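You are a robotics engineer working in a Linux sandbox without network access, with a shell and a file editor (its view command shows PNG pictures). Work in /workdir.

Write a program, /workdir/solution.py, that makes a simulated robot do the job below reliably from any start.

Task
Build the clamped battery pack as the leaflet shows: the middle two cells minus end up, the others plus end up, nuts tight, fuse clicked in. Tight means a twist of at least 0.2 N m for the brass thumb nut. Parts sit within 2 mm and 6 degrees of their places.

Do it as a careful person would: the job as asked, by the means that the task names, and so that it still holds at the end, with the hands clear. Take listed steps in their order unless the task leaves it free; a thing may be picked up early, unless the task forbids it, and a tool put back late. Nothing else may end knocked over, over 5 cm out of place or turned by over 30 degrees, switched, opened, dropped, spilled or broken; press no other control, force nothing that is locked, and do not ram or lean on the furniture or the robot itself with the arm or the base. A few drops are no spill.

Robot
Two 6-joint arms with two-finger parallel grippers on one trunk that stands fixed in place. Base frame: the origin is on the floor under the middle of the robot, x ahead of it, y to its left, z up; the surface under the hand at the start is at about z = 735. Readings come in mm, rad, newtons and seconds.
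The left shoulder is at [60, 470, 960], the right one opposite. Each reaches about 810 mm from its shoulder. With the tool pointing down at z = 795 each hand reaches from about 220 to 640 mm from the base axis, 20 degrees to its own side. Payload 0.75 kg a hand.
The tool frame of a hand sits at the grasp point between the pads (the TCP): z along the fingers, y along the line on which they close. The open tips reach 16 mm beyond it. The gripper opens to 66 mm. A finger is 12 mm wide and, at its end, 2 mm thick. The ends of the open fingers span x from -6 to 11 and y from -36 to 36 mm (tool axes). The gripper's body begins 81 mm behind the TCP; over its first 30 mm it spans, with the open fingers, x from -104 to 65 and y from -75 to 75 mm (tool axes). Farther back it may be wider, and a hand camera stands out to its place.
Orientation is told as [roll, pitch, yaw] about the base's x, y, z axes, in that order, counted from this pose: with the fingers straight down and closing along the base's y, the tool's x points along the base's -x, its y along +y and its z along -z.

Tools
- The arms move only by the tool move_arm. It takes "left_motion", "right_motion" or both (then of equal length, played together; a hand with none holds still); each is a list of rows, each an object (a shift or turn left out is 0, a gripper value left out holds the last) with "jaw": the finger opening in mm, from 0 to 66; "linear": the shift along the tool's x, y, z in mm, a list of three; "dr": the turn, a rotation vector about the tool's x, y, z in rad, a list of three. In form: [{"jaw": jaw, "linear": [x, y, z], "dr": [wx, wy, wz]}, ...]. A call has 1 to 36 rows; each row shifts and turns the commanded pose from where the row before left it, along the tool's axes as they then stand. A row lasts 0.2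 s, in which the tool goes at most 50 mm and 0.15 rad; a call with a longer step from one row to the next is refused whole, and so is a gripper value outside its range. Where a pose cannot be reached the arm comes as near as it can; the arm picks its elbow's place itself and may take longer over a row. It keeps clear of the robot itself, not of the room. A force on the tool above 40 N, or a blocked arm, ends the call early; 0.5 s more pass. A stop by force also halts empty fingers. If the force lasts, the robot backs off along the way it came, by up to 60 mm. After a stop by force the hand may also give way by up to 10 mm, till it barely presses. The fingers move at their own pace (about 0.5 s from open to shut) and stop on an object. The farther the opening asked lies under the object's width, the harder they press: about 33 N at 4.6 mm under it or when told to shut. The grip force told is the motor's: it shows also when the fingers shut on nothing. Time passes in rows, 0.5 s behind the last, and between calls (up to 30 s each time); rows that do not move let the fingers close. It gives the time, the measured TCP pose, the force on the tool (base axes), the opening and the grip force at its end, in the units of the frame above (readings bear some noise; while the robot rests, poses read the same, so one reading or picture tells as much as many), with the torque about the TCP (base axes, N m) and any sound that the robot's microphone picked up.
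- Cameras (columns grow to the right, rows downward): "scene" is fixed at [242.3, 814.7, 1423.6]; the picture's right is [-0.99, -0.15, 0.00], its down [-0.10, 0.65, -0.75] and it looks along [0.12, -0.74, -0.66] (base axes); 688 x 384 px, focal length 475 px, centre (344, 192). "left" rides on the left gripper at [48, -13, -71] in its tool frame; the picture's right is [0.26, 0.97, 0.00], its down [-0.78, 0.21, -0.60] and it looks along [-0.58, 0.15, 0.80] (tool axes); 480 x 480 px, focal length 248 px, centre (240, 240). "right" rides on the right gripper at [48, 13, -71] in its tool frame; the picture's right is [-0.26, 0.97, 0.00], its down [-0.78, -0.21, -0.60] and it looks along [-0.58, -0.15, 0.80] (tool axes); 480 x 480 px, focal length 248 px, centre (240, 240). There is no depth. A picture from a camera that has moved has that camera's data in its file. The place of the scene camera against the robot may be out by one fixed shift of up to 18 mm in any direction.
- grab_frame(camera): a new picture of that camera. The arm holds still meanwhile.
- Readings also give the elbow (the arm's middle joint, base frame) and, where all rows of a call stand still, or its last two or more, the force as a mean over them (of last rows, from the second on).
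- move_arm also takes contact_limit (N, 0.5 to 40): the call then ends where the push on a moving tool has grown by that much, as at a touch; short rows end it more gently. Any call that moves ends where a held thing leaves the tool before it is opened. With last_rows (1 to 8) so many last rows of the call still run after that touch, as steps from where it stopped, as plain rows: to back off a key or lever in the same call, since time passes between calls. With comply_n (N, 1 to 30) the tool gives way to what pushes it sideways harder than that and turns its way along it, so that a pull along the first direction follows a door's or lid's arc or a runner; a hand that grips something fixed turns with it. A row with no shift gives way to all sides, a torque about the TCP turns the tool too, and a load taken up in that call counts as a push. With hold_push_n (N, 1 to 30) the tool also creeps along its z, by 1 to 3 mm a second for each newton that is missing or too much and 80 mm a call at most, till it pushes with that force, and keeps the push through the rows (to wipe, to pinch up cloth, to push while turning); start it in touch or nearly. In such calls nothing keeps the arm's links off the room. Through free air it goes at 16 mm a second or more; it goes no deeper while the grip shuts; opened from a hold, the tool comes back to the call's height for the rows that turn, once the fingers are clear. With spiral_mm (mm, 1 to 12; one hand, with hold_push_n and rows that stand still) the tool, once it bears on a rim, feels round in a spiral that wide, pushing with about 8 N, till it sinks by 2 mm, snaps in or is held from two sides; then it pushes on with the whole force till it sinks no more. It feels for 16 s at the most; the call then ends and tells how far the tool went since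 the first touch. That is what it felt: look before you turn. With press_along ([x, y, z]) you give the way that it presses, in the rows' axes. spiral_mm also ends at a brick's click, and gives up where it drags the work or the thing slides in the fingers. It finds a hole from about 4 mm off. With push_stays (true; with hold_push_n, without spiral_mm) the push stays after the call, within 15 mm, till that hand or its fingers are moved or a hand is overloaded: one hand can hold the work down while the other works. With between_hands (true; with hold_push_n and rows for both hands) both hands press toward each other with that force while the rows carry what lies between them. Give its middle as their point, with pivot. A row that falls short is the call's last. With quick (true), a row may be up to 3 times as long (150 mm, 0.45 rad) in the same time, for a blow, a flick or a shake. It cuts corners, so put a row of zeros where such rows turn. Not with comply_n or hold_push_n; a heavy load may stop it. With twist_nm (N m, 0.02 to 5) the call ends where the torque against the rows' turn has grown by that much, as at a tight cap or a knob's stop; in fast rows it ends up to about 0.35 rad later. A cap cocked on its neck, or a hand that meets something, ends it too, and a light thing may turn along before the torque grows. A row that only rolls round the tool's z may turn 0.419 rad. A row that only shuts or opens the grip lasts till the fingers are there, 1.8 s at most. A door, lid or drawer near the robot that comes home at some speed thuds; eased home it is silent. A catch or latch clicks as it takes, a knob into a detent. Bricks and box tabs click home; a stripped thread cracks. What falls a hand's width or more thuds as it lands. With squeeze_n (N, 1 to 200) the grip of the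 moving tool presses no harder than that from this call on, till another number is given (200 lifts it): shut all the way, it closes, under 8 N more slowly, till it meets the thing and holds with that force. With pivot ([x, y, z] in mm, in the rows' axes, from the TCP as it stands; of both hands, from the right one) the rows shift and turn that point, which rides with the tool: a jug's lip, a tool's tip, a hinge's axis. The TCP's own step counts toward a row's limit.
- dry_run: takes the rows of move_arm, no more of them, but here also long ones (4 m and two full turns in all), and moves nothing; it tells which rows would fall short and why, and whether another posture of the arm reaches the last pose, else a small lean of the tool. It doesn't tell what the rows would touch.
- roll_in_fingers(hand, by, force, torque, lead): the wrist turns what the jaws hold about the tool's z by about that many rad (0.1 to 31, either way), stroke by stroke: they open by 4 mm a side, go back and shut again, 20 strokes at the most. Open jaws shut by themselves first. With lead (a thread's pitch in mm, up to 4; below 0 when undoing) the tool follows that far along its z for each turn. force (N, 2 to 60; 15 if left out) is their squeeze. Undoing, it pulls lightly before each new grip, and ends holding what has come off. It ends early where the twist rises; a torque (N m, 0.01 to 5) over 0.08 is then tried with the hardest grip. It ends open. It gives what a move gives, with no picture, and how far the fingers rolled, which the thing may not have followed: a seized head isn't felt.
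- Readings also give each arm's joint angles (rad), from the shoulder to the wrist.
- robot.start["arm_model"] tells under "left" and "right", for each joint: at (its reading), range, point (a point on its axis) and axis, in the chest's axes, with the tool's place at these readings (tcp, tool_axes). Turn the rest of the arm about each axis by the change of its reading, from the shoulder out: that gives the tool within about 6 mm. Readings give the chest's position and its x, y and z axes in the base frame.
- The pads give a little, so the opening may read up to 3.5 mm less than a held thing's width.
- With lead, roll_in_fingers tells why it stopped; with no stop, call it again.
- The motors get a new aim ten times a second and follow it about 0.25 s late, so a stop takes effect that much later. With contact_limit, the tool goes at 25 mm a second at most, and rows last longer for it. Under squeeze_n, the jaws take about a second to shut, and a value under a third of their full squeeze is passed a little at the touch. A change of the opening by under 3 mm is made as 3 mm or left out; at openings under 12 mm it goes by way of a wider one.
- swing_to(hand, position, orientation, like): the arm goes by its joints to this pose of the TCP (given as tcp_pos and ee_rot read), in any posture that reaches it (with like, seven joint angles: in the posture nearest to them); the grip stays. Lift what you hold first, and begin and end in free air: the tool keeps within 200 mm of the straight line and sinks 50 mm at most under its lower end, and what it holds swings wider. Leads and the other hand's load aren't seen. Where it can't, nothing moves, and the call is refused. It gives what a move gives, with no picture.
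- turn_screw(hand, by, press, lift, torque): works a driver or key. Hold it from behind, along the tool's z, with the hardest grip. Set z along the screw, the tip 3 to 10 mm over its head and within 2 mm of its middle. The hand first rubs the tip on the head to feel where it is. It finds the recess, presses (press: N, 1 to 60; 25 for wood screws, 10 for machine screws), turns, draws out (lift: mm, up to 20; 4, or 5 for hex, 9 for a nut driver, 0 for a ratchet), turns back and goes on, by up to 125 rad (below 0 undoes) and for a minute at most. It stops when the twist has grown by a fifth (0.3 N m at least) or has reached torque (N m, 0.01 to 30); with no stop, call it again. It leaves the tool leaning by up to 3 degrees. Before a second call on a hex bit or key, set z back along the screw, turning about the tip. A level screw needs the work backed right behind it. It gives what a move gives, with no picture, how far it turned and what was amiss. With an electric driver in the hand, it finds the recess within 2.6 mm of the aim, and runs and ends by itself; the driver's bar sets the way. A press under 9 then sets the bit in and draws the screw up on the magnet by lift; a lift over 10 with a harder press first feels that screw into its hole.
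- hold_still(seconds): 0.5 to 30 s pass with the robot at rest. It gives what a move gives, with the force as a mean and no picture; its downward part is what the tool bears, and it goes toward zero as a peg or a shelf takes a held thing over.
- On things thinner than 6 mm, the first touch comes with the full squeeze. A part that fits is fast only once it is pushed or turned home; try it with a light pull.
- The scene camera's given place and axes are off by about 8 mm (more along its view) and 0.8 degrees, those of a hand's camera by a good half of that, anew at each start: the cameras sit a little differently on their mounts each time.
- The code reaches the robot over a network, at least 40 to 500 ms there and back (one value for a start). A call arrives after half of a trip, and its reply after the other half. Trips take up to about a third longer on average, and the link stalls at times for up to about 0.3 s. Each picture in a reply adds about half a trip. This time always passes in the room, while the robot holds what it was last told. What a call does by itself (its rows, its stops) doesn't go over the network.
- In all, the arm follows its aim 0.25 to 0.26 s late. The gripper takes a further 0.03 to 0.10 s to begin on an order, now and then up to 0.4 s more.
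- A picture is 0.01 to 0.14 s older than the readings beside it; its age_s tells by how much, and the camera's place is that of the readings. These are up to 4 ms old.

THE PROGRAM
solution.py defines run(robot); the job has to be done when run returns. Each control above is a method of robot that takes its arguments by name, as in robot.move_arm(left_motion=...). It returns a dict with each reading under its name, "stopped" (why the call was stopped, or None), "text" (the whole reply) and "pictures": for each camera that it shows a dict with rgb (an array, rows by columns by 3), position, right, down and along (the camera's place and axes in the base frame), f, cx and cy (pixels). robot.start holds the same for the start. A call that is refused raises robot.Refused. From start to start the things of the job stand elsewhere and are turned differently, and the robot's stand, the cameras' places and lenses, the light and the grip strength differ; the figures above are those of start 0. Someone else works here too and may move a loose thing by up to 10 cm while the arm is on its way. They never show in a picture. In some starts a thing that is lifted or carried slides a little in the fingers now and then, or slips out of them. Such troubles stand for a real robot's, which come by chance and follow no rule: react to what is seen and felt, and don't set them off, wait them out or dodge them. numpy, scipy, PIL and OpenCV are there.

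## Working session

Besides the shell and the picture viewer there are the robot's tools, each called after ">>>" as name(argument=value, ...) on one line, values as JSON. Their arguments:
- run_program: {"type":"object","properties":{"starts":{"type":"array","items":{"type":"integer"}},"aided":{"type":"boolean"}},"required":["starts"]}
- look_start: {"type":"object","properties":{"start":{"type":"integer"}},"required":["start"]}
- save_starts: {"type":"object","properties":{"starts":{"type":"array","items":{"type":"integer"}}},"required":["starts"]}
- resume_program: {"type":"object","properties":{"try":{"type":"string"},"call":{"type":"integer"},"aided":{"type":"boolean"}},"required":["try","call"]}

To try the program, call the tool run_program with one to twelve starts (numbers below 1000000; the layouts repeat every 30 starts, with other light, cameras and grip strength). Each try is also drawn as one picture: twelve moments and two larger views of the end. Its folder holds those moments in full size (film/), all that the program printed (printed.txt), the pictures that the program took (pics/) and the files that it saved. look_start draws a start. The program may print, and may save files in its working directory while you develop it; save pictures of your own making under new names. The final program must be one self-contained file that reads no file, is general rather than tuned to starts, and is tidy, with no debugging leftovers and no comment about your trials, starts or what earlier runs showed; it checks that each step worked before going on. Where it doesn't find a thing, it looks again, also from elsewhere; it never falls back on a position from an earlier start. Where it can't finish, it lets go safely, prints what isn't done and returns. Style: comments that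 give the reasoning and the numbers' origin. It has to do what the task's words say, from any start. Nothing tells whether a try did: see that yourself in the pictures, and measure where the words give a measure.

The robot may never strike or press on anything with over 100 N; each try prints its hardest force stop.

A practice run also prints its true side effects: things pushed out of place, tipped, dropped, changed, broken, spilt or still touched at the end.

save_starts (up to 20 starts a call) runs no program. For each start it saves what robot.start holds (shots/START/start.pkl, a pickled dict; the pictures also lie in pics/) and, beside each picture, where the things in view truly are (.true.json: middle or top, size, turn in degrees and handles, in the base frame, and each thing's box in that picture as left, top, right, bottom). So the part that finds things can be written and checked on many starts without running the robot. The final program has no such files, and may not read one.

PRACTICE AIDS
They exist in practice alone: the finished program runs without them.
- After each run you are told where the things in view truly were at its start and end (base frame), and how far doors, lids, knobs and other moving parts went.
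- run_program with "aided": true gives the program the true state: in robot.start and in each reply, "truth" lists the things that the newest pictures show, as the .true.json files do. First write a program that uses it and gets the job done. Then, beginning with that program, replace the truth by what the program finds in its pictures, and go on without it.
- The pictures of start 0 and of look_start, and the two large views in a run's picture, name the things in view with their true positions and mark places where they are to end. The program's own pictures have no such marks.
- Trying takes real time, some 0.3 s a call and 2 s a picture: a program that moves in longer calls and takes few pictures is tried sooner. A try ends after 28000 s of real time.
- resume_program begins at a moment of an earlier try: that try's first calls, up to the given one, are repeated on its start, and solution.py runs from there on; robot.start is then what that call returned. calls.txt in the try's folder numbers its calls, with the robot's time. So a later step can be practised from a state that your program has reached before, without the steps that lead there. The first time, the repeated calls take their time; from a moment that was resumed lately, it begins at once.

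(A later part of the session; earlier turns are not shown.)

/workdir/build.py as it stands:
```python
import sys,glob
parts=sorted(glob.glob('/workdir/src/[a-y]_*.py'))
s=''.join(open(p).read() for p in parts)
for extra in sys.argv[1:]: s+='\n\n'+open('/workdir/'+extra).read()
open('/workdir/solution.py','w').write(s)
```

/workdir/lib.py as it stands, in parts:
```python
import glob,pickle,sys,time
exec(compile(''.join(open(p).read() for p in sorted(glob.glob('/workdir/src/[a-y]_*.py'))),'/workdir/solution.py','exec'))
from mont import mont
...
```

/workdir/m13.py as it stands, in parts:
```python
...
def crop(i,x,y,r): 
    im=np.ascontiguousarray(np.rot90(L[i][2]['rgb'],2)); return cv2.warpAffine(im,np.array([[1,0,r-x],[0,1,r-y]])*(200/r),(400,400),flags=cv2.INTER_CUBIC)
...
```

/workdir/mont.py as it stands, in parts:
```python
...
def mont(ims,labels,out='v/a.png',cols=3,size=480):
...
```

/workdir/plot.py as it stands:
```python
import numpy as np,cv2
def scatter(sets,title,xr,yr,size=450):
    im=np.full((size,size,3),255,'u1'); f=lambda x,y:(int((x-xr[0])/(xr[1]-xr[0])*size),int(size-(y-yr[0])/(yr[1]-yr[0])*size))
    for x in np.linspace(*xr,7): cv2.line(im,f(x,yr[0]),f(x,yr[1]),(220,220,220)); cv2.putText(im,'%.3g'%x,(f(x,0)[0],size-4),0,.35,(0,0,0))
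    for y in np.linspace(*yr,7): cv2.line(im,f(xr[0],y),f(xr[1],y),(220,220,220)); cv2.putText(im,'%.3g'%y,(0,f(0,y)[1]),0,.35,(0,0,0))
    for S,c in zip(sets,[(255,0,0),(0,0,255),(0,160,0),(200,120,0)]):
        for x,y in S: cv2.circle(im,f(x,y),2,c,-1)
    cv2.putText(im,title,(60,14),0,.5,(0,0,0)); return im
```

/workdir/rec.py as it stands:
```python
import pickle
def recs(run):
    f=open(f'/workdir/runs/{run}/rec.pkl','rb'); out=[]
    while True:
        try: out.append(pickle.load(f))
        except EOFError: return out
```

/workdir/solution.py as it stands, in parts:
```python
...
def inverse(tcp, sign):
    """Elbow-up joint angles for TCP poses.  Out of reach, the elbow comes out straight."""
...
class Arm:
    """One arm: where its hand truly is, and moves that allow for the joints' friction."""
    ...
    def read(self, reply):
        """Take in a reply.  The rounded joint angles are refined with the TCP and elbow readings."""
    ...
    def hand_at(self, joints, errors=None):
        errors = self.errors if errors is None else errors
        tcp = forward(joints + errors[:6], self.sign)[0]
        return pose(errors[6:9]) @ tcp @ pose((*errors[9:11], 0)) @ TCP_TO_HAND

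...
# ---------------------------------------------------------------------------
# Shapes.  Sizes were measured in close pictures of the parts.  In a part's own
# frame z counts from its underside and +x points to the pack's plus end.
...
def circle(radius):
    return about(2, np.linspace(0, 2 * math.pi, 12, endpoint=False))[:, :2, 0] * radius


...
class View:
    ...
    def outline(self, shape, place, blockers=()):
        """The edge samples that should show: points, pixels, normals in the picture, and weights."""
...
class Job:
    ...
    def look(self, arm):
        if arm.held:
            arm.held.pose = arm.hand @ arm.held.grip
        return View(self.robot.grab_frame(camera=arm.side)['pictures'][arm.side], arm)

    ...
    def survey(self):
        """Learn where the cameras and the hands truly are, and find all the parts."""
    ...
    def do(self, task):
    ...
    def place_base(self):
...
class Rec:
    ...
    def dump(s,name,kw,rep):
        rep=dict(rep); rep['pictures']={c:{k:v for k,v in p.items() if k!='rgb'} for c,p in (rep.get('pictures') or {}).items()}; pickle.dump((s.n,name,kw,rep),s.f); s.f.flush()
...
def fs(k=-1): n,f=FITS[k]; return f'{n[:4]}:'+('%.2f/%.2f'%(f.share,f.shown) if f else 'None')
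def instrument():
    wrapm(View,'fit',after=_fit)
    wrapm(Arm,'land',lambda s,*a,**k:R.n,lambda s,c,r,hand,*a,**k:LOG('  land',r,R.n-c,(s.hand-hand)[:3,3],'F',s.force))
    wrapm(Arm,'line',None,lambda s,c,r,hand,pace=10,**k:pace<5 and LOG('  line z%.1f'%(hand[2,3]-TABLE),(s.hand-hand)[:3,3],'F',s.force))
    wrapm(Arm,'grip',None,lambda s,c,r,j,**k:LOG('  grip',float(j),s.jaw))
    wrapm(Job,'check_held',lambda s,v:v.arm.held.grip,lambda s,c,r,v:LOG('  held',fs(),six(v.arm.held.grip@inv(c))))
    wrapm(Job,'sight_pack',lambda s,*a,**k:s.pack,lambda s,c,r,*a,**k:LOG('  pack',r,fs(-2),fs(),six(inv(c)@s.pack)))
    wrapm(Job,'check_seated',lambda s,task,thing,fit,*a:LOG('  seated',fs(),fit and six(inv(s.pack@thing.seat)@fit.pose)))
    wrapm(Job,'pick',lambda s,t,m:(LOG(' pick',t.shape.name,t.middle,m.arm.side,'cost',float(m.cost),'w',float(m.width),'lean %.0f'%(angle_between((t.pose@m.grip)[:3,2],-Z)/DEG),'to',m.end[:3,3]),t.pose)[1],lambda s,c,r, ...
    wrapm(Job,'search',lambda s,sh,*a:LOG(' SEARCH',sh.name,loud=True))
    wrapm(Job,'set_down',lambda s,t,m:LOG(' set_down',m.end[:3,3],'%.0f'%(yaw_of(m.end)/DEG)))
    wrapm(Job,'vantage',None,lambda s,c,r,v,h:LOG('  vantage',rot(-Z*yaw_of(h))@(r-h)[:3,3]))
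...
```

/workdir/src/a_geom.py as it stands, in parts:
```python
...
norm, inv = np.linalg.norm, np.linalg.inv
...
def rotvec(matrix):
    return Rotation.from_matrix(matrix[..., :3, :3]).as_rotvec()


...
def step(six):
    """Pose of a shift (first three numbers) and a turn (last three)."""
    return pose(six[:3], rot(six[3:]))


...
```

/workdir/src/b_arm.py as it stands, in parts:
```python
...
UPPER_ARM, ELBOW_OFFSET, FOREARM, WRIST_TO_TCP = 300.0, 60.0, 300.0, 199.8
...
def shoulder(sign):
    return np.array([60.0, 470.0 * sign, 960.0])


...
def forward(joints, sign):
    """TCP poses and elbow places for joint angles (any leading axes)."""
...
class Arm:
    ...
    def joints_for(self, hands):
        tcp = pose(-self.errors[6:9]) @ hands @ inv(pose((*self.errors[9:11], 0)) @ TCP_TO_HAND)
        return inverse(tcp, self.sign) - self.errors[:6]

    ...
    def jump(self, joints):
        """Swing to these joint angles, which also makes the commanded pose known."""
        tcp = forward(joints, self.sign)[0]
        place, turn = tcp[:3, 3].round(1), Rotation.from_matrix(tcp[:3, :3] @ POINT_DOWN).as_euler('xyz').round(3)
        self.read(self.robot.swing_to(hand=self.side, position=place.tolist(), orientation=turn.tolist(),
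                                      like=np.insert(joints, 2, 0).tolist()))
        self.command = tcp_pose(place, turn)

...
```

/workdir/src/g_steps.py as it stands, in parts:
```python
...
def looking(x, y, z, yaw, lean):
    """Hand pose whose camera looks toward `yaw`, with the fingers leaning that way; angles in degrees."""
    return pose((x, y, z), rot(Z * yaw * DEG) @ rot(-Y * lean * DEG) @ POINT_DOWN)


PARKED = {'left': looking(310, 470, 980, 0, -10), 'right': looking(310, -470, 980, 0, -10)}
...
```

```bash
cd /workdir && cat > rp.py <<'E'
"""replay(run,k0,k1): rerun the run's own solution.py on its recorded replies; gives namespace and views"""
import glob,pickle,os,cv2,numpy as np,io
from rec import recs
from mont import mont
np.set_printoptions(suppress=True,linewidth=200,precision=2)
def replay(run,k0,k1=None,src=None):
    d=f'/workdir/runs/{run}'; G={}; exec(compile(open(src or d+'/solution.py').read(),'sol','exec'),G); RR=recs(run)
    pics=[p for p in sorted(glob.glob(d+'/pics/*.png'),key=lambda p:int(os.path.basename(p).split('_')[0])) if not os.path.basename(p).startswith('000')]
    grabs=[r for r in RR if r[1]=='grab_frame']; pics=pics[-len(grabs):]; files={r[0]:p for r,p in zip(grabs,pics)}; by={r[0]:r for r in RR}
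    class F:
        Refused=Exception; n=0; t=0; start=RR[0][3]
        def __getattr__(s,name):
            def call(**kw):
                s.n+=1; n,nm,k,rep=by[s.n]; assert nm==name,(s.n,nm,name); s.t=rep.get('t',s.t)
                for c,p in rep['pictures'].items(): p['rgb']=cv2.imread(files[n])[...,::-1].copy()
                return rep
            return call
    R=G['R']=F(); G['LOGF']=io.StringIO(); G['instrument'](); V={}
    def keep(s,c,r,arm): V[R.n]=r; r.cam=r.camera; r.held=arm.held and (arm.held.shape,arm.held.grip); r.file=files[R.n]
    G['wrapm'](G['Job'],'look',after=keep)
    if k0==-2: job=G['Job'](R)
    else: k,R.n,job=G['thaw'](f'{d}/ck{k0}.pkl',R)
    try:
        for k in range(k0,k1 if k1 is not None else k0+1): G['dostep'](job,k) if 'dostep' in G else job.survey() if k==-2 else job.place_base() if k==-1 else job.do(G['TASKS'][k])
    except Exception as e: print('ended',repr(e))
    return G,job,V
COL=[(0,255,0),(255,0,255),(0,200,255),(255,255,0),(255,0,0)]
def show(v,which=None,size=600,crop=None,dots=True):
    items=[x for x in getattr(v,'drawn',[]) if x[1] and (which is None or x[0].name in which)]
    UV=[v.outline(sh,f.place,bl)[1] for sh,f,bl in items]
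    if crop is None and UV:
        uv=np.vstack(UV); lo,hi=uv.min(0)-10,uv.max(0)+10; side=(hi-lo).max(); lo=(lo+hi-side)/2
    elif crop in(None,0): lo,side=np.zeros(2),480
    else: lo,side=np.array(crop[:2]),crop[2]
    M=np.array([[-1,0,lo[0]+side],[0,-1,lo[1]+side]])*(size/side); im=cv2.warpAffine(v.rgb,M,(size,size),flags=cv2.INTER_CUBIC)
    for k,uv in enumerate(UV if dots else []):
        for p in uv@M[:,:2].T+M[:,2]: cv2.circle(im,tuple((p*16).astype(int)),14,COL[k%5],-1,cv2.LINE_AA,4)
    return im
E
cat mont.py; export OMP_NUM_THREADS=1 OPENBLAS_NUM_THREADS=1; cat > t1.py <<'E'
from rp import *
G,job,V=replay('015_start7',0,2)
print(list(V))
mont([show(V[n],size=520) for n in (53,55,58,62,75,83)],3,'v/a.png')
E
python3 t1.py
```

```text
import sys,pickle
from PIL import Image,ImageDraw
def mont(ims,labels,out='v/a.png',cols=3,size=480):
    rows=(len(ims)+cols-1)//cols
    M=Image.new('RGB',(cols*size,rows*size))
    for i,(im,l) in enumerate(zip(ims,labels)):
        im=im if isinstance(im,Image.Image) else Image.fromarray(im)
        if im.size[0]!=size: im=im.resize((size,int(size*im.size[1]/im.size[0])),Image.LANCZOS)
        ImageDraw.Draw(im).text((4,4),str(l),fill=(0,255,0))
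        M.paste(im,((i%cols)*size,(i//cols)*size))
    M.save(out)
if __name__=='__main__':
    L=pickle.load(open(sys.argv[1],'rb')); idx=[int(x) for x in sys.argv[4:]] or range(len(L))
    mont([Image.fromarray(L[i][2]['rgb']).rotate(180) for i in idx],[f'{i} {L[i][0]}' for i in idx],cols=int(sys.argv[2]),size=int(sys.argv[3]))
[49, 53, 55, 58, 62, 65, 70, 72, 75, 83]Traceback (most recent call last):
  File "/workdir/t1.py", line 4, in <module>
    mont([show(V[n],size=520) for n in (53,55,58,62,75,83)],3,'v/a.png')
    ~~~~^^^^^^^^^^^^^^^^^^^^^^^^^^^^^^^^^^^^^^^^^^^^^^^^^^^^^^^^^^^^^^^^
  File "/workdir/mont.py", line 6, in mont
    for i,(im,l) in enumerate(zip(ims,labels)):
                              ~~~^^^^^^^^^^^^
TypeError: 'int' object is not iterable
```

```bash
cd /workdir && cat >> rp.py <<'E'
def sheet(V,ns,cols=3,size=520,out='v/a.png',**k): mont([show(V[n],size=size,**k) for n in ns],ns,out,cols,size)
E
export OMP_NUM_THREADS=1 OPENBLAS_NUM_THREADS=1; cat > t1.py <<'E'
from rp import *
G,job,V=replay('015_start7',0,2)
sheet(V,(53,55,58,62,75,83))
E
python3 t1.py
```

```text
(no output)
```

View /workdir/v/a.png

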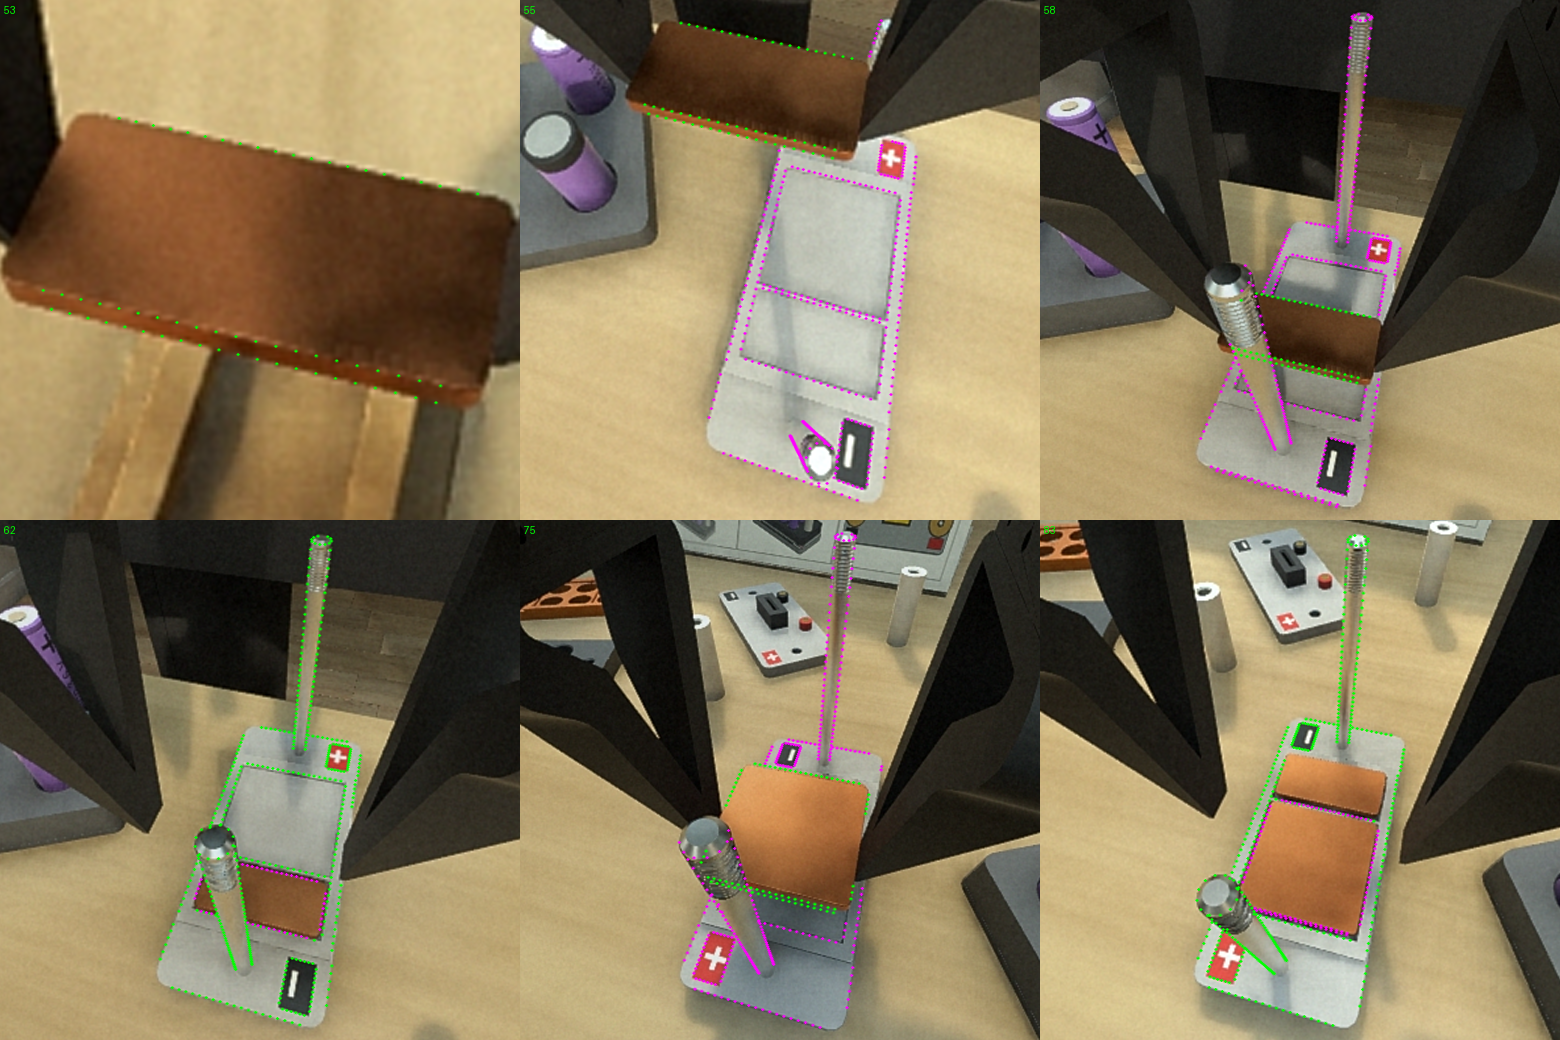

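```bash
cd /workdir && export OMP_NUM_THREADS=1 OPENBLAS_NUM_THREADS=1; cat > t2.py <<'E'
from rp import *
import sys
run=sys.argv[1]
src=open(f'runs/{run}/solution.py').read()+'''
ROWS=[]
_f=Arm.follow
def follow(s,path,**o):
    q0=s.joints; r=_f(s,path,**o); p=np.vstack([q0,path]); w=np.tanh(np.diff(p,axis=0)*min(len(p)-1,6)/1e-3)
    import inspect
    ROWS.append((R.n,s.side,inspect.stack()[1].function,(p[-1]-p[-2])*1e3,w[-1],(s.joints-p[-1])*1e3,(s.hand-s.hand_at(p[-1]))[:3,3],s.joints,(s.joints-inverse(s.command,s.sign))*1e3,s.force)); return r
Arm.follow=follow
'''
open('/tmp/s.py','w').write(src)
G,job,V=replay(run,0,9,'/tmp/s.py')
pickle.dump(G['ROWS'],open(f'v/rows_{run}.pkl','wb'))
np.set_printoptions(precision=1,formatter={'float':lambda x:'%5.1f'%x})
for r in G['ROWS']:
    if r[2]=='land': print(r[0],r[1][0],'dq',r[3],'res',r[5],r[6])
E
python3 t2.py 015_start11 | head -70; python3 t2.py 015_start7 >/dev/null
```

```text
ended Trouble('it has jammed')
64 l dq [  0.0   8.8   0.1   0.0  -8.9   0.0] res [  0.6   5.9  -2.5  -4.7   3.7   7.0] [ -0.3   1.0  -1.7]
65 l dq [  0.0   8.8   0.1   0.0  -8.9   0.0] res [  2.1   7.5  -2.4  -2.8   6.2   4.5] [ -1.5   1.2  -2.3]
66 l dq [  0.0   8.8   0.1   0.0  -8.9   0.0] res [  1.5   5.2  -3.5  -4.2   8.9   4.7] [ -1.0   1.1  -1.3]
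67 l dq [  0.0   8.8   0.1   0.0  -8.9   0.0] res [  2.8   2.2   4.6  -1.3   2.5   4.2] [ -2.7   1.8  -1.6]
76 l dq [  0.0   5.9   0.1   0.2  -5.9  -0.4] res [  1.2  -0.9  -0.7   1.6   1.8  -6.1] [ -0.7  -0.5   0.6]
77 l dq [  0.0   5.9   0.1   0.2  -5.9  -0.4] res [  1.3  -1.4   0.7  -0.0   0.3  -1.7] [ -0.6  -0.2   0.5]
78 l dq [  0.0   5.9   0.1   0.2  -5.9  -0.4] res [  0.8   1.3  -5.1  -1.3  -1.4  -1.5] [  0.9  -1.8   0.6]
79 l dq [  0.0   5.9   0.1   0.2  -5.9  -0.4] res [  0.1   0.2  -2.7   2.9   1.2  -0.5] [ -0.1  -0.9   0.6]
80 l dq [  0.0   5.9   0.1   0.2  -5.9  -0.4] res [  1.1  -0.9   0.2  -0.7   7.7  -3.1] [ -1.2   1.1   0.5]
81 l dq [  0.0   5.9   0.1   0.2  -5.9  -0.4] res [  1.0  -0.9  -0.2  -1.8   5.7   2.1] [ -0.7   0.7   0.5]
88 l dq [  0.0  10.0   0.1   0.0 -10.1   0.0] res [ -1.8   4.8  -1.5  -6.1   7.1   5.1] [ -0.5   2.2  -1.3]
89 l dq [  0.0  10.0   0.1   0.0 -10.1   0.0] res [ -0.8   0.1  -1.2  -0.6  10.9   2.2] [ -1.1   1.5   0.2]
98 l dq [ -0.0   5.8  -0.0  -0.2  -5.8   0.4] res [ -2.1  -3.7  -3.5   3.0   5.4  -0.4] [  1.0  -0.5   2.8]
99 l dq [ -0.0   5.8  -0.0  -0.2  -5.8   0.4] res [  1.8  -3.8  -2.4  -4.4   4.1   1.1] [  0.3  -0.8   2.7]
100 l dq [ -0.0   5.8  -0.0  -0.2  -5.8   0.4] res [  0.5  -8.1   5.9  -4.5  -1.4   5.7] [  0.4   0.4   2.8]
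107 l dq [ -1.4   8.5   0.6  -2.8  -9.0   2.1] res [  0.7  -0.6  -1.2  -6.2   0.5   3.0] [  1.0   0.2   0.6]
116 l dq [  0.0   4.0   4.7   0.2  -8.6  -1.2] res [  2.4  -5.2  11.3  -2.1  -5.7  -2.0] [ -1.5   1.0  -0.6]
117 l dq [  0.0   4.0   4.7   0.2  -8.6  -1.2] res [  1.8   1.8   4.8  -2.3   2.4  -0.4] [ -1.6   1.6  -2.2]
118 l dq [  0.0   4.0   4.7   0.2  -8.6  -1.2] res [ -0.4   5.1 -11.7  -0.4   9.2  -0.9] [  0.7  -0.6   0.7]
119 l dq [  0.0   4.0   4.7   0.2  -8.6  -1.2] res [  0.0   5.2   7.9  -1.4  -5.7  -1.2] [ -0.7   1.7  -4.9]
139 r dq [  0.0   5.6   2.0  -0.0  -7.6   0.0] res [ -1.5   2.9  -4.5  -6.1   5.3  -0.5] [  1.6  -1.0  -0.2]
140 r dq [  0.0   5.6   2.0  -0.0  -7.6   0.0] res [ -0.4   4.6  -3.1  -1.8  -0.1   0.6] [  0.6   0.0  -1.5]
149 r dq [ -0.0   4.2   4.0   0.0  -8.3  -0.1] res [ -1.7   8.9 -10.4  -1.1   7.6  -0.4] [  1.1  -0.4  -2.0]
150 r dq [ -0.0   4.2   4.0   0.0  -8.3  -0.1] res [ -1.5  14.2 -11.5  -2.8  14.0  -0.1] [  0.4  -2.1  -4.6]
151 r dq [ -0.0   4.2   4.0   0.0  -8.3  -0.1] res [ -1.2  10.7 -13.0  -0.2   7.3  -0.2] [  1.0   0.4  -2.2]
152 r dq [ -0.0   4.2   4.0   0.0  -8.3  -0.1] res [ -1.0  10.8  -9.4  -0.7   6.4  -0.1] [  0.6  -0.4  -3.3]
154 r dq [ -0.0   4.2   4.0   0.0  -8.3  -0.1] res [  2.6   1.8   3.6  -4.4  -2.5   4.8] [ -0.9  -0.4  -2.0]
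155 r dq [ -0.0   4.2   4.0   0.0  -8.3  -0.1] res [  2.5   1.8   9.0  -0.7  -4.5   3.1] [ -2.0  -1.2  -3.6]
156 r dq [ -0.0   4.2   4.0   0.0  -8.3  -0.1] res [  1.6   2.8   0.5  -0.1  -1.1   1.1] [ -0.9   0.2  -1.7]
157 r dq [ -0.0   4.2   4.0   0.0  -8.3  -0.1] res [ -4.6  10.8 -12.1  -1.4   8.6  -7.8] [  2.6  -1.2  -2.5]
159 r dq [  0.0   4.2   4.0   0.0  -8.3  -0.1] res [ -2.7   1.3   0.7  -0.8   1.2  -5.7] [  1.1  -1.4  -0.9]
160 r dq [  0.0   4.2   4.0   0.0  -8.3  -0.1] res [ -2.7  18.1 -19.2  -1.5  14.4  -2.2] [  1.6  -0.8  -4.5]
161 r dq [  0.0   4.2   4.0   0.0  -8.3  -0.1] res [ -2.2   7.2   1.4  -2.7   0.3  -2.7] [  0.9  -2.2  -4.4]
162 r dq [  0.0   4.2   4.0   0.0  -8.3  -0.1] res [ -0.6   4.5  -2.8  -1.6   4.3   1.0] [  0.2  -0.9  -1.7]
172 r dq [  0.0   7.1   1.9  -0.0  -9.0   0.0] res [  3.3   1.8  -6.4  -4.0   6.9   6.8] [ -0.1   1.1   0.7]
181 r dq [  0.0   3.2   5.6   0.1  -8.8  -0.3] res [  1.2  12.8 -18.3  -1.9  10.7  -0.7] [  0.1   0.8  -2.0]
182 r dq [  0.0   3.2   5.6   0.1  -8.8  -0.3] res [  1.0  12.5   8.7  -4.0  -6.0   2.1] [ -1.1  -2.6  -9.8]
183 r dq [  0.0   3.2   5.6   0.1  -8.8  -0.3] res [  1.5   2.5   6.6  -2.5   1.3   2.3] [ -1.4  -1.9  -3.4]
184 r dq [  0.0   3.2   5.6   0.1  -8.8  -0.3] res [  0.7   3.1  -0.5  -3.4  11.4   1.1] [ -1.0  -2.6  -1.6]
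195 l dq [  0.0   4.5   2.7   0.0  -7.2   0.0] res [  0.4  -0.6   6.3  -2.7  -3.3   2.7] [ -0.1   1.1  -1.5]
196 l dq [  0.0   4.5   2.7   0.0  -7.2   0.0] res [  1.0   5.4  -4.5  -1.7   8.0  -4.3] [ -0.7   1.1  -1.7]
197 l dq [  0.0   4.5   2.7   0.0  -7.2   0.0] res [  1.0   2.5  -0.6  -1.5  -0.1  -2.2] [ -0.3   0.1  -1.2]
206 l dq [  0.0   4.9   3.3   0.0  -8.3  -0.1] res [  2.0   6.0  -6.0  -1.9   5.1   1.6] [ -0.5  -0.3  -1.4]
207 l dq [  0.0   4.9   3.3   0.0  -8.3  -0.1] res [  6.1   6.1  -8.8  -4.6   5.8   6.2] [ -1.6  -1.7  -0.7]
208 l dq [  0.0   4.9   3.3   0.0  -8.3  -0.1] res [  5.3   8.6  -8.4  -3.0  11.5   5.0] [ -2.3  -0.1  -2.1]
209 l dq [  0.0   4.9   3.3   0.0  -8.3  -0.1] res [  5.1   8.4  -6.4  -1.5   6.8   4.1] [ -2.3  -0.6  -2.5]
211 l dq [  0.0   4.9   3.3   0.0  -8.3  -0.1] res [  0.1  -0.5   1.4  -2.1   4.3   1.2] [ -0.3   1.3  -0.1]
212 l dq [  0.0   4.9   3.3   0.0  -8.3  -0.1] res [ -0.1  -1.3  14.7  -3.8  -7.0   1.2] [ -0.8   3.2  -3.4]
213 l dq [  0.0   4.9   3.3   0.0  -8.3  -0.1] res [  0.4   1.2   6.8  -2.1   1.8   1.0] [ -1.1   2.6  -2.4]
214 l dq [  0.0   4.9   3.3   0.0  -8.3  -0.1] res [  0.5   1.8   2.2  -3.4   1.9   1.2] [ -0.3   1.4  -1.5]
216 l dq [  0.0   4.9   3.3   0.0  -8.3  -0.1] res [  1.2   5.7  -0.6  -1.3  -1.3   1.0] [ -0.5   0.1  -2.8]
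217 l dq [  0.0   4.9   3.3   0.0  -8.3  -0.1] res [  1.9  12.2 -12.3  -1.6   9.2   1.3] [ -0.4  -0.6  -2.9]
218 l dq [  0.0   4.9   3.3   0.0  -8.3  -0.1] res [  1.7  10.3  -4.2  -3.9   5.9   0.7] [ -0.7   1.2  -4.1]
219 l dq [  0.0   4.9   3.3   0.0  -8.3  -0.1] res [  0.4   1.0   1.9  -1.0  -1.1  -1.0] [ -0.2   0.5  -1.1]
221 l dq [  0.0   4.9   3.3   0.0  -8.3  -0.1] res [  1.3   6.0  -5.7  -2.1   3.3  -0.7] [ -0.1  -0.4  -1.5]
222 l dq [  0.0   4.9   3.3   0.0  -8.3  -0.1] res [  1.0   5.8   8.4  -2.8   1.8  -0.6] [ -1.9   3.6  -5.2]
223 l dq [  0.0   4.9   3.3   0.0  -8.3  -0.1] res [  0.0  -3.3  10.2   0.0  -6.5   1.4] [ -0.7   1.3  -1.1]
224 l dq [  0.0   4.9   3.3   0.0  -8.3  -0.1] res [ -2.6  -3.1   8.7  -2.9  -2.3  -7.9] [  0.8   2.6  -0.8]
226 l dq [  0.0   4.9   3.3   0.0  -8.3  -0.1] res [  1.0   4.8  -7.1  -1.8   7.0  -5.1] [ -0.1  -0.2  -0.5]
228 l dq [  0.0   4.9   3.4   0.0  -8.3  -0.1] res [ -0.1   8.5  -3.3  -1.2   6.4  -0.4] [ -0.5   1.5  -3.4]
229 l dq [  0.0   4.9   3.4   0.0  -8.3  -0.1] res [  2.3  11.9  -2.7  -2.2  -1.9   4.1] [ -0.9  -0.0  -5.4]
230 l dq [  0.0   4.9   3.4   0.0  -8.3  -0.1] res [  1.3   3.6   3.8  -2.1   4.7  -6.0] [ -1.5   2.3  -2.8]
231 l dq [  0.0   4.9   3.4   0.0  -8.3  -0.1] res [  0.6   9.2  -7.9  -1.5   6.3  -3.1] [ -0.1   0.1  -2.6]
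233 l dq [  0.0   4.9   3.3   0.0  -8.3  -0.1] res [  1.4   2.5   2.0  -1.8  -4.1  -3.5] [ -0.4  -0.0  -1.9]
234 l dq [  0.0   4.9   3.3   0.0  -8.3  -0.1] res [  2.5   1.4  16.5  -4.4  -8.3   3.3] [ -2.2   3.2  -5.3]
235 l dq [  0.0   4.9   3.3   0.0  -8.3  -0.1] res [  2.2  -8.2  16.1  -2.1  -5.9   2.6] [ -2.0   2.2  -0.2]
236 l dq [  0.0   4.9   3.3   0.0  -8.3  -0.1] res [  2.4  -7.2  17.9  -3.7  -8.0   4.0] [ -1.9   2.5  -1.2]
238 l dq [  0.0   5.0   3.3   0.0  -8.3  -0.1] res [  0.2   0.7   0.4  -2.3   1.5   0.2] [  0.0   0.7  -0.5]
239 l dq [  0.0   5.0   3.3   0.0  -8.3  -0.1] res [  0.4   3.8   0.5  -4.5   0.9   0.7] [  0.2   1.1  -2.1]Exception ignored on flushing sys.stdout:
BrokenPipeError: [Errno 32] Broken pipe
```

```bash
cd /workdir && export OMP_NUM_THREADS=1 OPENBLAS_NUM_THREADS=1; sed -i 's/,s.force)); return r/,s.force,s.torque,s.sign)); return r/' t2.py; (python3 t2.py 015_start11 >/dev/null & python3 t2.py 015_start7 >/dev/null; wait); cat > t3.py <<'E'
from lib import *
import plot
for run in('015_start11','015_start7'):
    R=[r for r in pickle.load(open(f'v/rows_{run}.pkl','rb')) if r[1]=='left' and r[9][2]<5.5]
    T=[];E=[];O=[]
    for r in R:
        q=r[7]; T0=forward(q,r[11])[0]; J=np.array([np.r_[(forward(q+e*1e-6,r[11])[0]-T0)[:3,3]/1e3,rotvec(forward(q+e*1e-6,r[11])[0]@inv(T0))]/1e-6 for e in np.eye(6)])
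        T.append(J@np.r_[r[9],r[10]]); E.append(r[8]); w=T0[:3,3]-WRIST_TO_TCP*T0[:3,2]-shoulder(1); O.append([norm(w[:2]),math.cos(q[1]+q[2]-math.pi/2),1])
    T,E,O=map(np.array,(T,E,O))
    for j in range(6):
        A=np.c_[T[:,j],O]; c=np.linalg.lstsq(A,E[:,j],rcond=None)[0]; print(run,j,'sd e %.1f'%E[:,j].std(),'sd tau %.3f'%T[:,j].std(),'coef',c.round(2),'res %.2f'%(E[:,j]-A@c).std())
    if run=='015_start11':
        for r,t,e in list(zip(R,T,E))[:40]: print(r[0],r[2][:4],e.round(1),t.round(2))
E
python3 t3.py
```

```text
015_start11 0 sd e 1.7 sd tau 0.289 coef [-1.01  0.01 -2.03 -0.66] res 1.62
015_start11 1 sd e 13.9 sd tau 1.242 coef [ 7.64  0.02  7.04 -0.2 ] res 10.30
015_start11 2 sd e 7.9 sd tau 1.495 coef [ 2.33 -0.01 10.87  0.6 ] res 7.03
015_start11 3 sd e 1.7 sd tau 0.118 coef [-1.32 -0.    1.26 -2.33] res 1.71
015_start11 4 sd e 5.3 sd tau 0.833 coef [  0.11   0.04 -25.74   6.78] res 5.15
015_start11 5 sd e 3.5 sd tau 0.028 coef [ 23.06   0.03 -19.18   4.33] res 3.27
62 trav [-0.8  2.5  0.5 -1.7  1.6  1.4] [ 0.14 -1.32 -1.4   0.14 -0.25  0.06]
64 land [ 0.5  6.3  0.5 -4.8  7.5  6.9] [ 0.02 -0.6  -0.09  0.05  0.27  0.03]
65 land [ 2.1  8.1  1.  -2.7 10.1  4.4] [-0.5   0.1   1.88 -0.06  1.25  0.05]
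66 land [ 1.4  5.7  0.1 -4.1 12.8  4.5] [-0.04 -0.29  1.45  0.1   1.08  0.05]
67 land [ 2.7  2.9  8.  -1.2  6.3  4.2] [-0.16 -0.38  1.62 -0.1   1.25 -0.05]
69 line [ 1.7 40.3  8.3 -2.2 -2.1  4.9] [ 0.37  1.68  0.93  0.06 -0.17 -0.05]
71 trav [ 0.1 23.2  3.6  0.3  7.9 -5.3] [-0.18  1.37  3.09 -0.09  2.09 -0.03]
73 line [-2.2 50.8 -8.5  2.4  8.1 -1.4] [ 0.15 -0.1  -3.36  0.07 -2.55 -0.03]
74 line [ 1.7  6.6  0.3 -3.9 -1.1  3.6] [ 0.12 -2.   -1.79 -0.01 -0.44 -0.  ]
76 land [ 1.2  3.6  4.4 -0.2  5.6 -3.3] [ 0.47 -1.87 -0.26  0.11  0.63 -0.01]
77 land [ 1.3  2.8  7.5 -1.3  4.   1. ] [-0.22 -2.12 -0.61  0.04  0.48 -0.01]
78 land [ 0.8  5.3  1.7 -2.6  2.3  1.1] [-0.22 -1.8  -0.56 -0.15  0.29 -0.03]
79 land [0.1 4.5 4.  1.6 4.9 2.2] [-0.02 -1.41 -0.74 -0.05  0.11  0.02]
80 land [ 1.1  3.3  6.8 -1.9 11.5 -0.5] [-0.61 -0.21  2.18 -0.3   1.88 -0.02]
81 land [ 1.   3.3  6.4 -3.   9.4  4.7] [-0.43 -1.28  0.92 -0.07  1.33  0.03]
83 line [-0.9 48.7 12.5  0.4 -3.8 -5.6] [-0.27  2.22  1.32 -0.08 -0.07 -0.01]
85 line [-1.1 41.3 21.1  0.8 -9.3 -5.6] [-0.03  2.16  1.37  0.02 -0.04 -0.  ]
86 trav [ 0.8 17.   2.9 -1.9  0.2  0.7] [ 0.19  0.29  0.81  0.07  0.19 -0.  ]
88 land [-1.8  4.3  1.4 -6.2 10.8  5.2] [-0.26 -0.37  1.08 -0.01  0.91  0.03]
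89 land [-0.9 -0.5  2.3 -0.6 14.6  2.2] [ 0.3  -0.18  1.46  0.1   1.05  0.  ]
91 line [ -4.9  43.4   4.7   1.5   1.  -10.7] [ 0.13  2.54  1.91  0.    0.13 -0.03]
93 trav [-1.6 19.2 13.2 -1.5  0.1 -3.3] [0.01 1.27 2.51 0.06 1.14 0.  ]
95 line [  3.7   0.2  29.5  -5.7 -12.5  -0.4] [ 0.16  1.61  3.81  0.06  2.35 -0.02]
96 line [ 2.2  5.6  3.3 -4.2  1.  -2.7] [ 0.11 -1.81 -1.57 -0.02 -0.38 -0.04]
102 line [-0.  49.2  4.  -3.6  1.1 -0.5] [-0.29  0.15 -2.8  -0.14 -2.14  0.02]
104 line [ 0.2 54.7  5.7 -2.1  1.  -3.1] [ 0.04  2.51  1.51  0.06 -0.   -0.  ]
105 trav [-0.7 12.7  8.1 -4.3  1.9  1.1] [ 0.03  0.42  0.53  0.01  0.29 -0.03]
107 land [ 3.2 -0.1 -1.7 -4.   4.3  0.1] [ 0.24 -1.35 -1.15  0.04 -0.14  0.08]
109 line [ 1.6 36.1 13.8 -1.7  0.6  3.8] [-0.44  2.04  0.8   0.02 -0.25  0.03]
111 trav [ 1.6 24.5  6.1 -4.4  0.3 -2. ] [ 0.3   0.92  1.29 -0.06  0.49 -0.04]
113 line [-3.   2.8 22.3 -5.1 -5.2 -6.3] [ 0.37  2.27  4.16 -0.16  2.46 -0.02]
114 line [-1.7  8.3 10.4 -3.7 -0.1 -5.3] [-0.08 -0.97 -1.02 -0.01 -0.29 -0.03]
116 land [ 2.4 -0.2 10.9 -3.6 -2.1  1.1] [ 0.24 -1.33 -1.13  0.07 -0.18 -0.01]
117 land [ 1.8  6.7  4.6 -3.6  6.   2.6] [ 0.42  0.65  1.74  0.03  1.15 -0.01]
118 land [ -0.3   9.8 -11.7  -1.6  12.5   2.2] [ 0.33 -1.31 -0.81  0.28  0.09  0.03]
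119 land [ 0.  10.1  7.4 -2.7 -1.9  1.9] [ 0.14 -1.47 -2.02  0.29 -0.9   0.02]
120 line [ 0.3  6.2  5.7 -5.1  3.5  3.1] [ 0.02 -0.47 -0.1  -0.01  0.29 -0.02]
121 line [ 0.7  5.8  1.  -3.2  8.3  4.3] [ 0.17 -1.52 -0.82  0.04  0.15 -0.03]
122 line [ 0.1  3.3  0.9 -3.   6.   3.5] [ 0.6  -1.85 -1.54  0.25 -0.3  -0.  ]
123 line [ 0.6 10.4 -6.8 -4.9 11.6  6.1] [ 0.18 -1.08 -0.35  0.04  0.39  0.  ]
015_start7 0 sd e 2.1 sd tau 0.267 coef [ 1.76  0.02 -7.13 -2.15] res 1.94
015_start7 1 sd e 16.6 sd tau 1.328 coef [10.33 -0.03 42.26 -6.69] res 7.16
015_start7 2 sd e 6.3 sd tau 1.259 coef [ 3.16  0.   16.44 -8.78] res 4.48
015_start7 3 sd e 3.9 sd tau 0.103 coef [ 1.   -0.02 13.56  1.79] res 3.71
015_start7 4 sd e 4.9 sd tau 0.622 coef [ 1.41 -0.01 -6.25  7.4 ] res 4.65
015_start7 5 sd e 6.0 sd tau 0.033 coef [  0.04   0.04 -16.36  -7.07] res 5.88
```

```bash
cd /workdir && cat > p_exp.py <<'E'
import pickle
def run(robot):
    A=[Arm(robot,'left'),Arm(robot,'right')]; L=[]
    for a in A: a.jump(a.joints_for(PARKED[a.side]))
    a=A[0]
    def rec(tag): L.append((tag,a.joints,inverse(a.command,a.sign)))
    def raw(rows):
        for r in rows: a.command=a.command@step(np.array(r,float))
        a.read(robot.move_arm(left_motion=[{'linear':list(r[:3]),'dr':list(r[3:])} for r in rows]))
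    for where in((330,0),(320,200)):
        def home():
            a.jump(a.joints_for(looking(*where,935,0,0))); raw([[0,0,10,0,0,.02]]*3); rec('home')
        home()
        for i in range(5): raw([[0]*6]); rec('zero')
        for i in range(3): raw([[0]*6]*8); rec('zero8')
        for i in range(20): raw([[0,0,.2,0,0,.001]]); rec('d.2')
        home()
        for i in range(16): raw([[0,0,1,0,0,.003]]); rec('d1')
        home()
        for i in range(12): raw([[0,0,3,0,0,.01]]); rec('d3')
        for n,d in((1,12),(4,3),(12,1),(30,.4)):
            for i in range(6): home(); raw([[0,0,d,0,0,d*.003]]*n); rec(f'{n}x{d}')
    pickle.dump(L,open('log.pkl','wb'))
E
python3 build.py p_exp.py
```

```text
(no output)
```

>>> run_program(starts=[11])

```text
start 11: the program ran to its end; ended at 367 s after 270 calls; force stops 0; side effects: none; picture: runs/016_start11/film.png
truly, at the start (base frame, mm): pack base middle [402.0, 33.0, 786.0], turned -179.0 degrees; narrow copper plate middle [309.0, 361.0, 749.0], turned -90.0 degrees; wide copper plate middle [309.0, 311.0, 749.0], turned -90.0 degrees; wide copper plate middle [308.0, 243.0, 749.0], turned -90.0 degrees; narrow copper plate middle [308.0, 189.0, 749.0], turned -90.0 degrees; lower cell frame middle [404.0, 337.0, 741.0], turned 85.0 degrees; pack cell middle [285.0, -44.0, 771.0], turned -94.0 degrees; pack cell middle [324.0, -89.0, 771.0], turned -94.0 degrees; pack cell middle [280.0, -128.0, 771.0], turned -94.0 degrees; pack cell middle [327.0, -47.0, 771.0], turned -94.0 degrees; pack cell middle [282.0, -86.0, 771.0], turned -94.0 degrees; pack cell middle [322.0, -131.0, 771.0], turned -94.0 degrees; spacer sleeve middle [530.0, 222.0, 758.0], turned 34.0 degrees; spacer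 sleeve middle [353.0, 126.0, 758.0], turned -29.0 degrees; upper cell frame middle [507.0, 338.0, 740.0], turned -109.0 degrees; terminal plate middle [555.0, 101.0, 744.0], turned -22.0 degrees
truly, at the end (base frame, mm): pack base middle [402.0, 33.0, 786.0], turned -179.0 degrees; narrow copper plate middle [309.0, 361.0, 749.0], turned -90.0 degrees; wide copper plate middle [309.0, 311.0, 749.0], turned -90.0 degrees; wide copper plate middle [308.0, 243.0, 749.0], turned -90.0 degrees; narrow copper plate middle [308.0, 189.0, 749.0], turned -90.0 degrees; lower cell frame middle [404.0, 337.0, 741.0], turned 85.0 degrees; pack cell middle [285.0, -44.0, 771.0], turned -94.0 degrees; pack cell middle [324.0, -89.0, 771.0], turned -94.0 degrees; pack cell middle [280.0, -128.0, 771.0], turned -94.0 degrees; pack cell middle [327.0, -47.0, 771.0], turned -94.0 degrees; pack cell middle [282.0, -86.0, 771.0], turned -94.0 degrees; pack cell middle [322.0, -131.0, 771.0], turned -94.0 degrees; spacer sleeve middle [530.0, 222.0, 758.0], turned 34.0 degrees; spacer sleeve middle [353.0, 126.0, 758.0], turned -29.0 degrees; upper cell frame middle [507.0, 338.0, 740.0], turned -109.0 degrees; terminal plate middle [555.0, 101.0, 744.0], turned -22.0 degrees
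```

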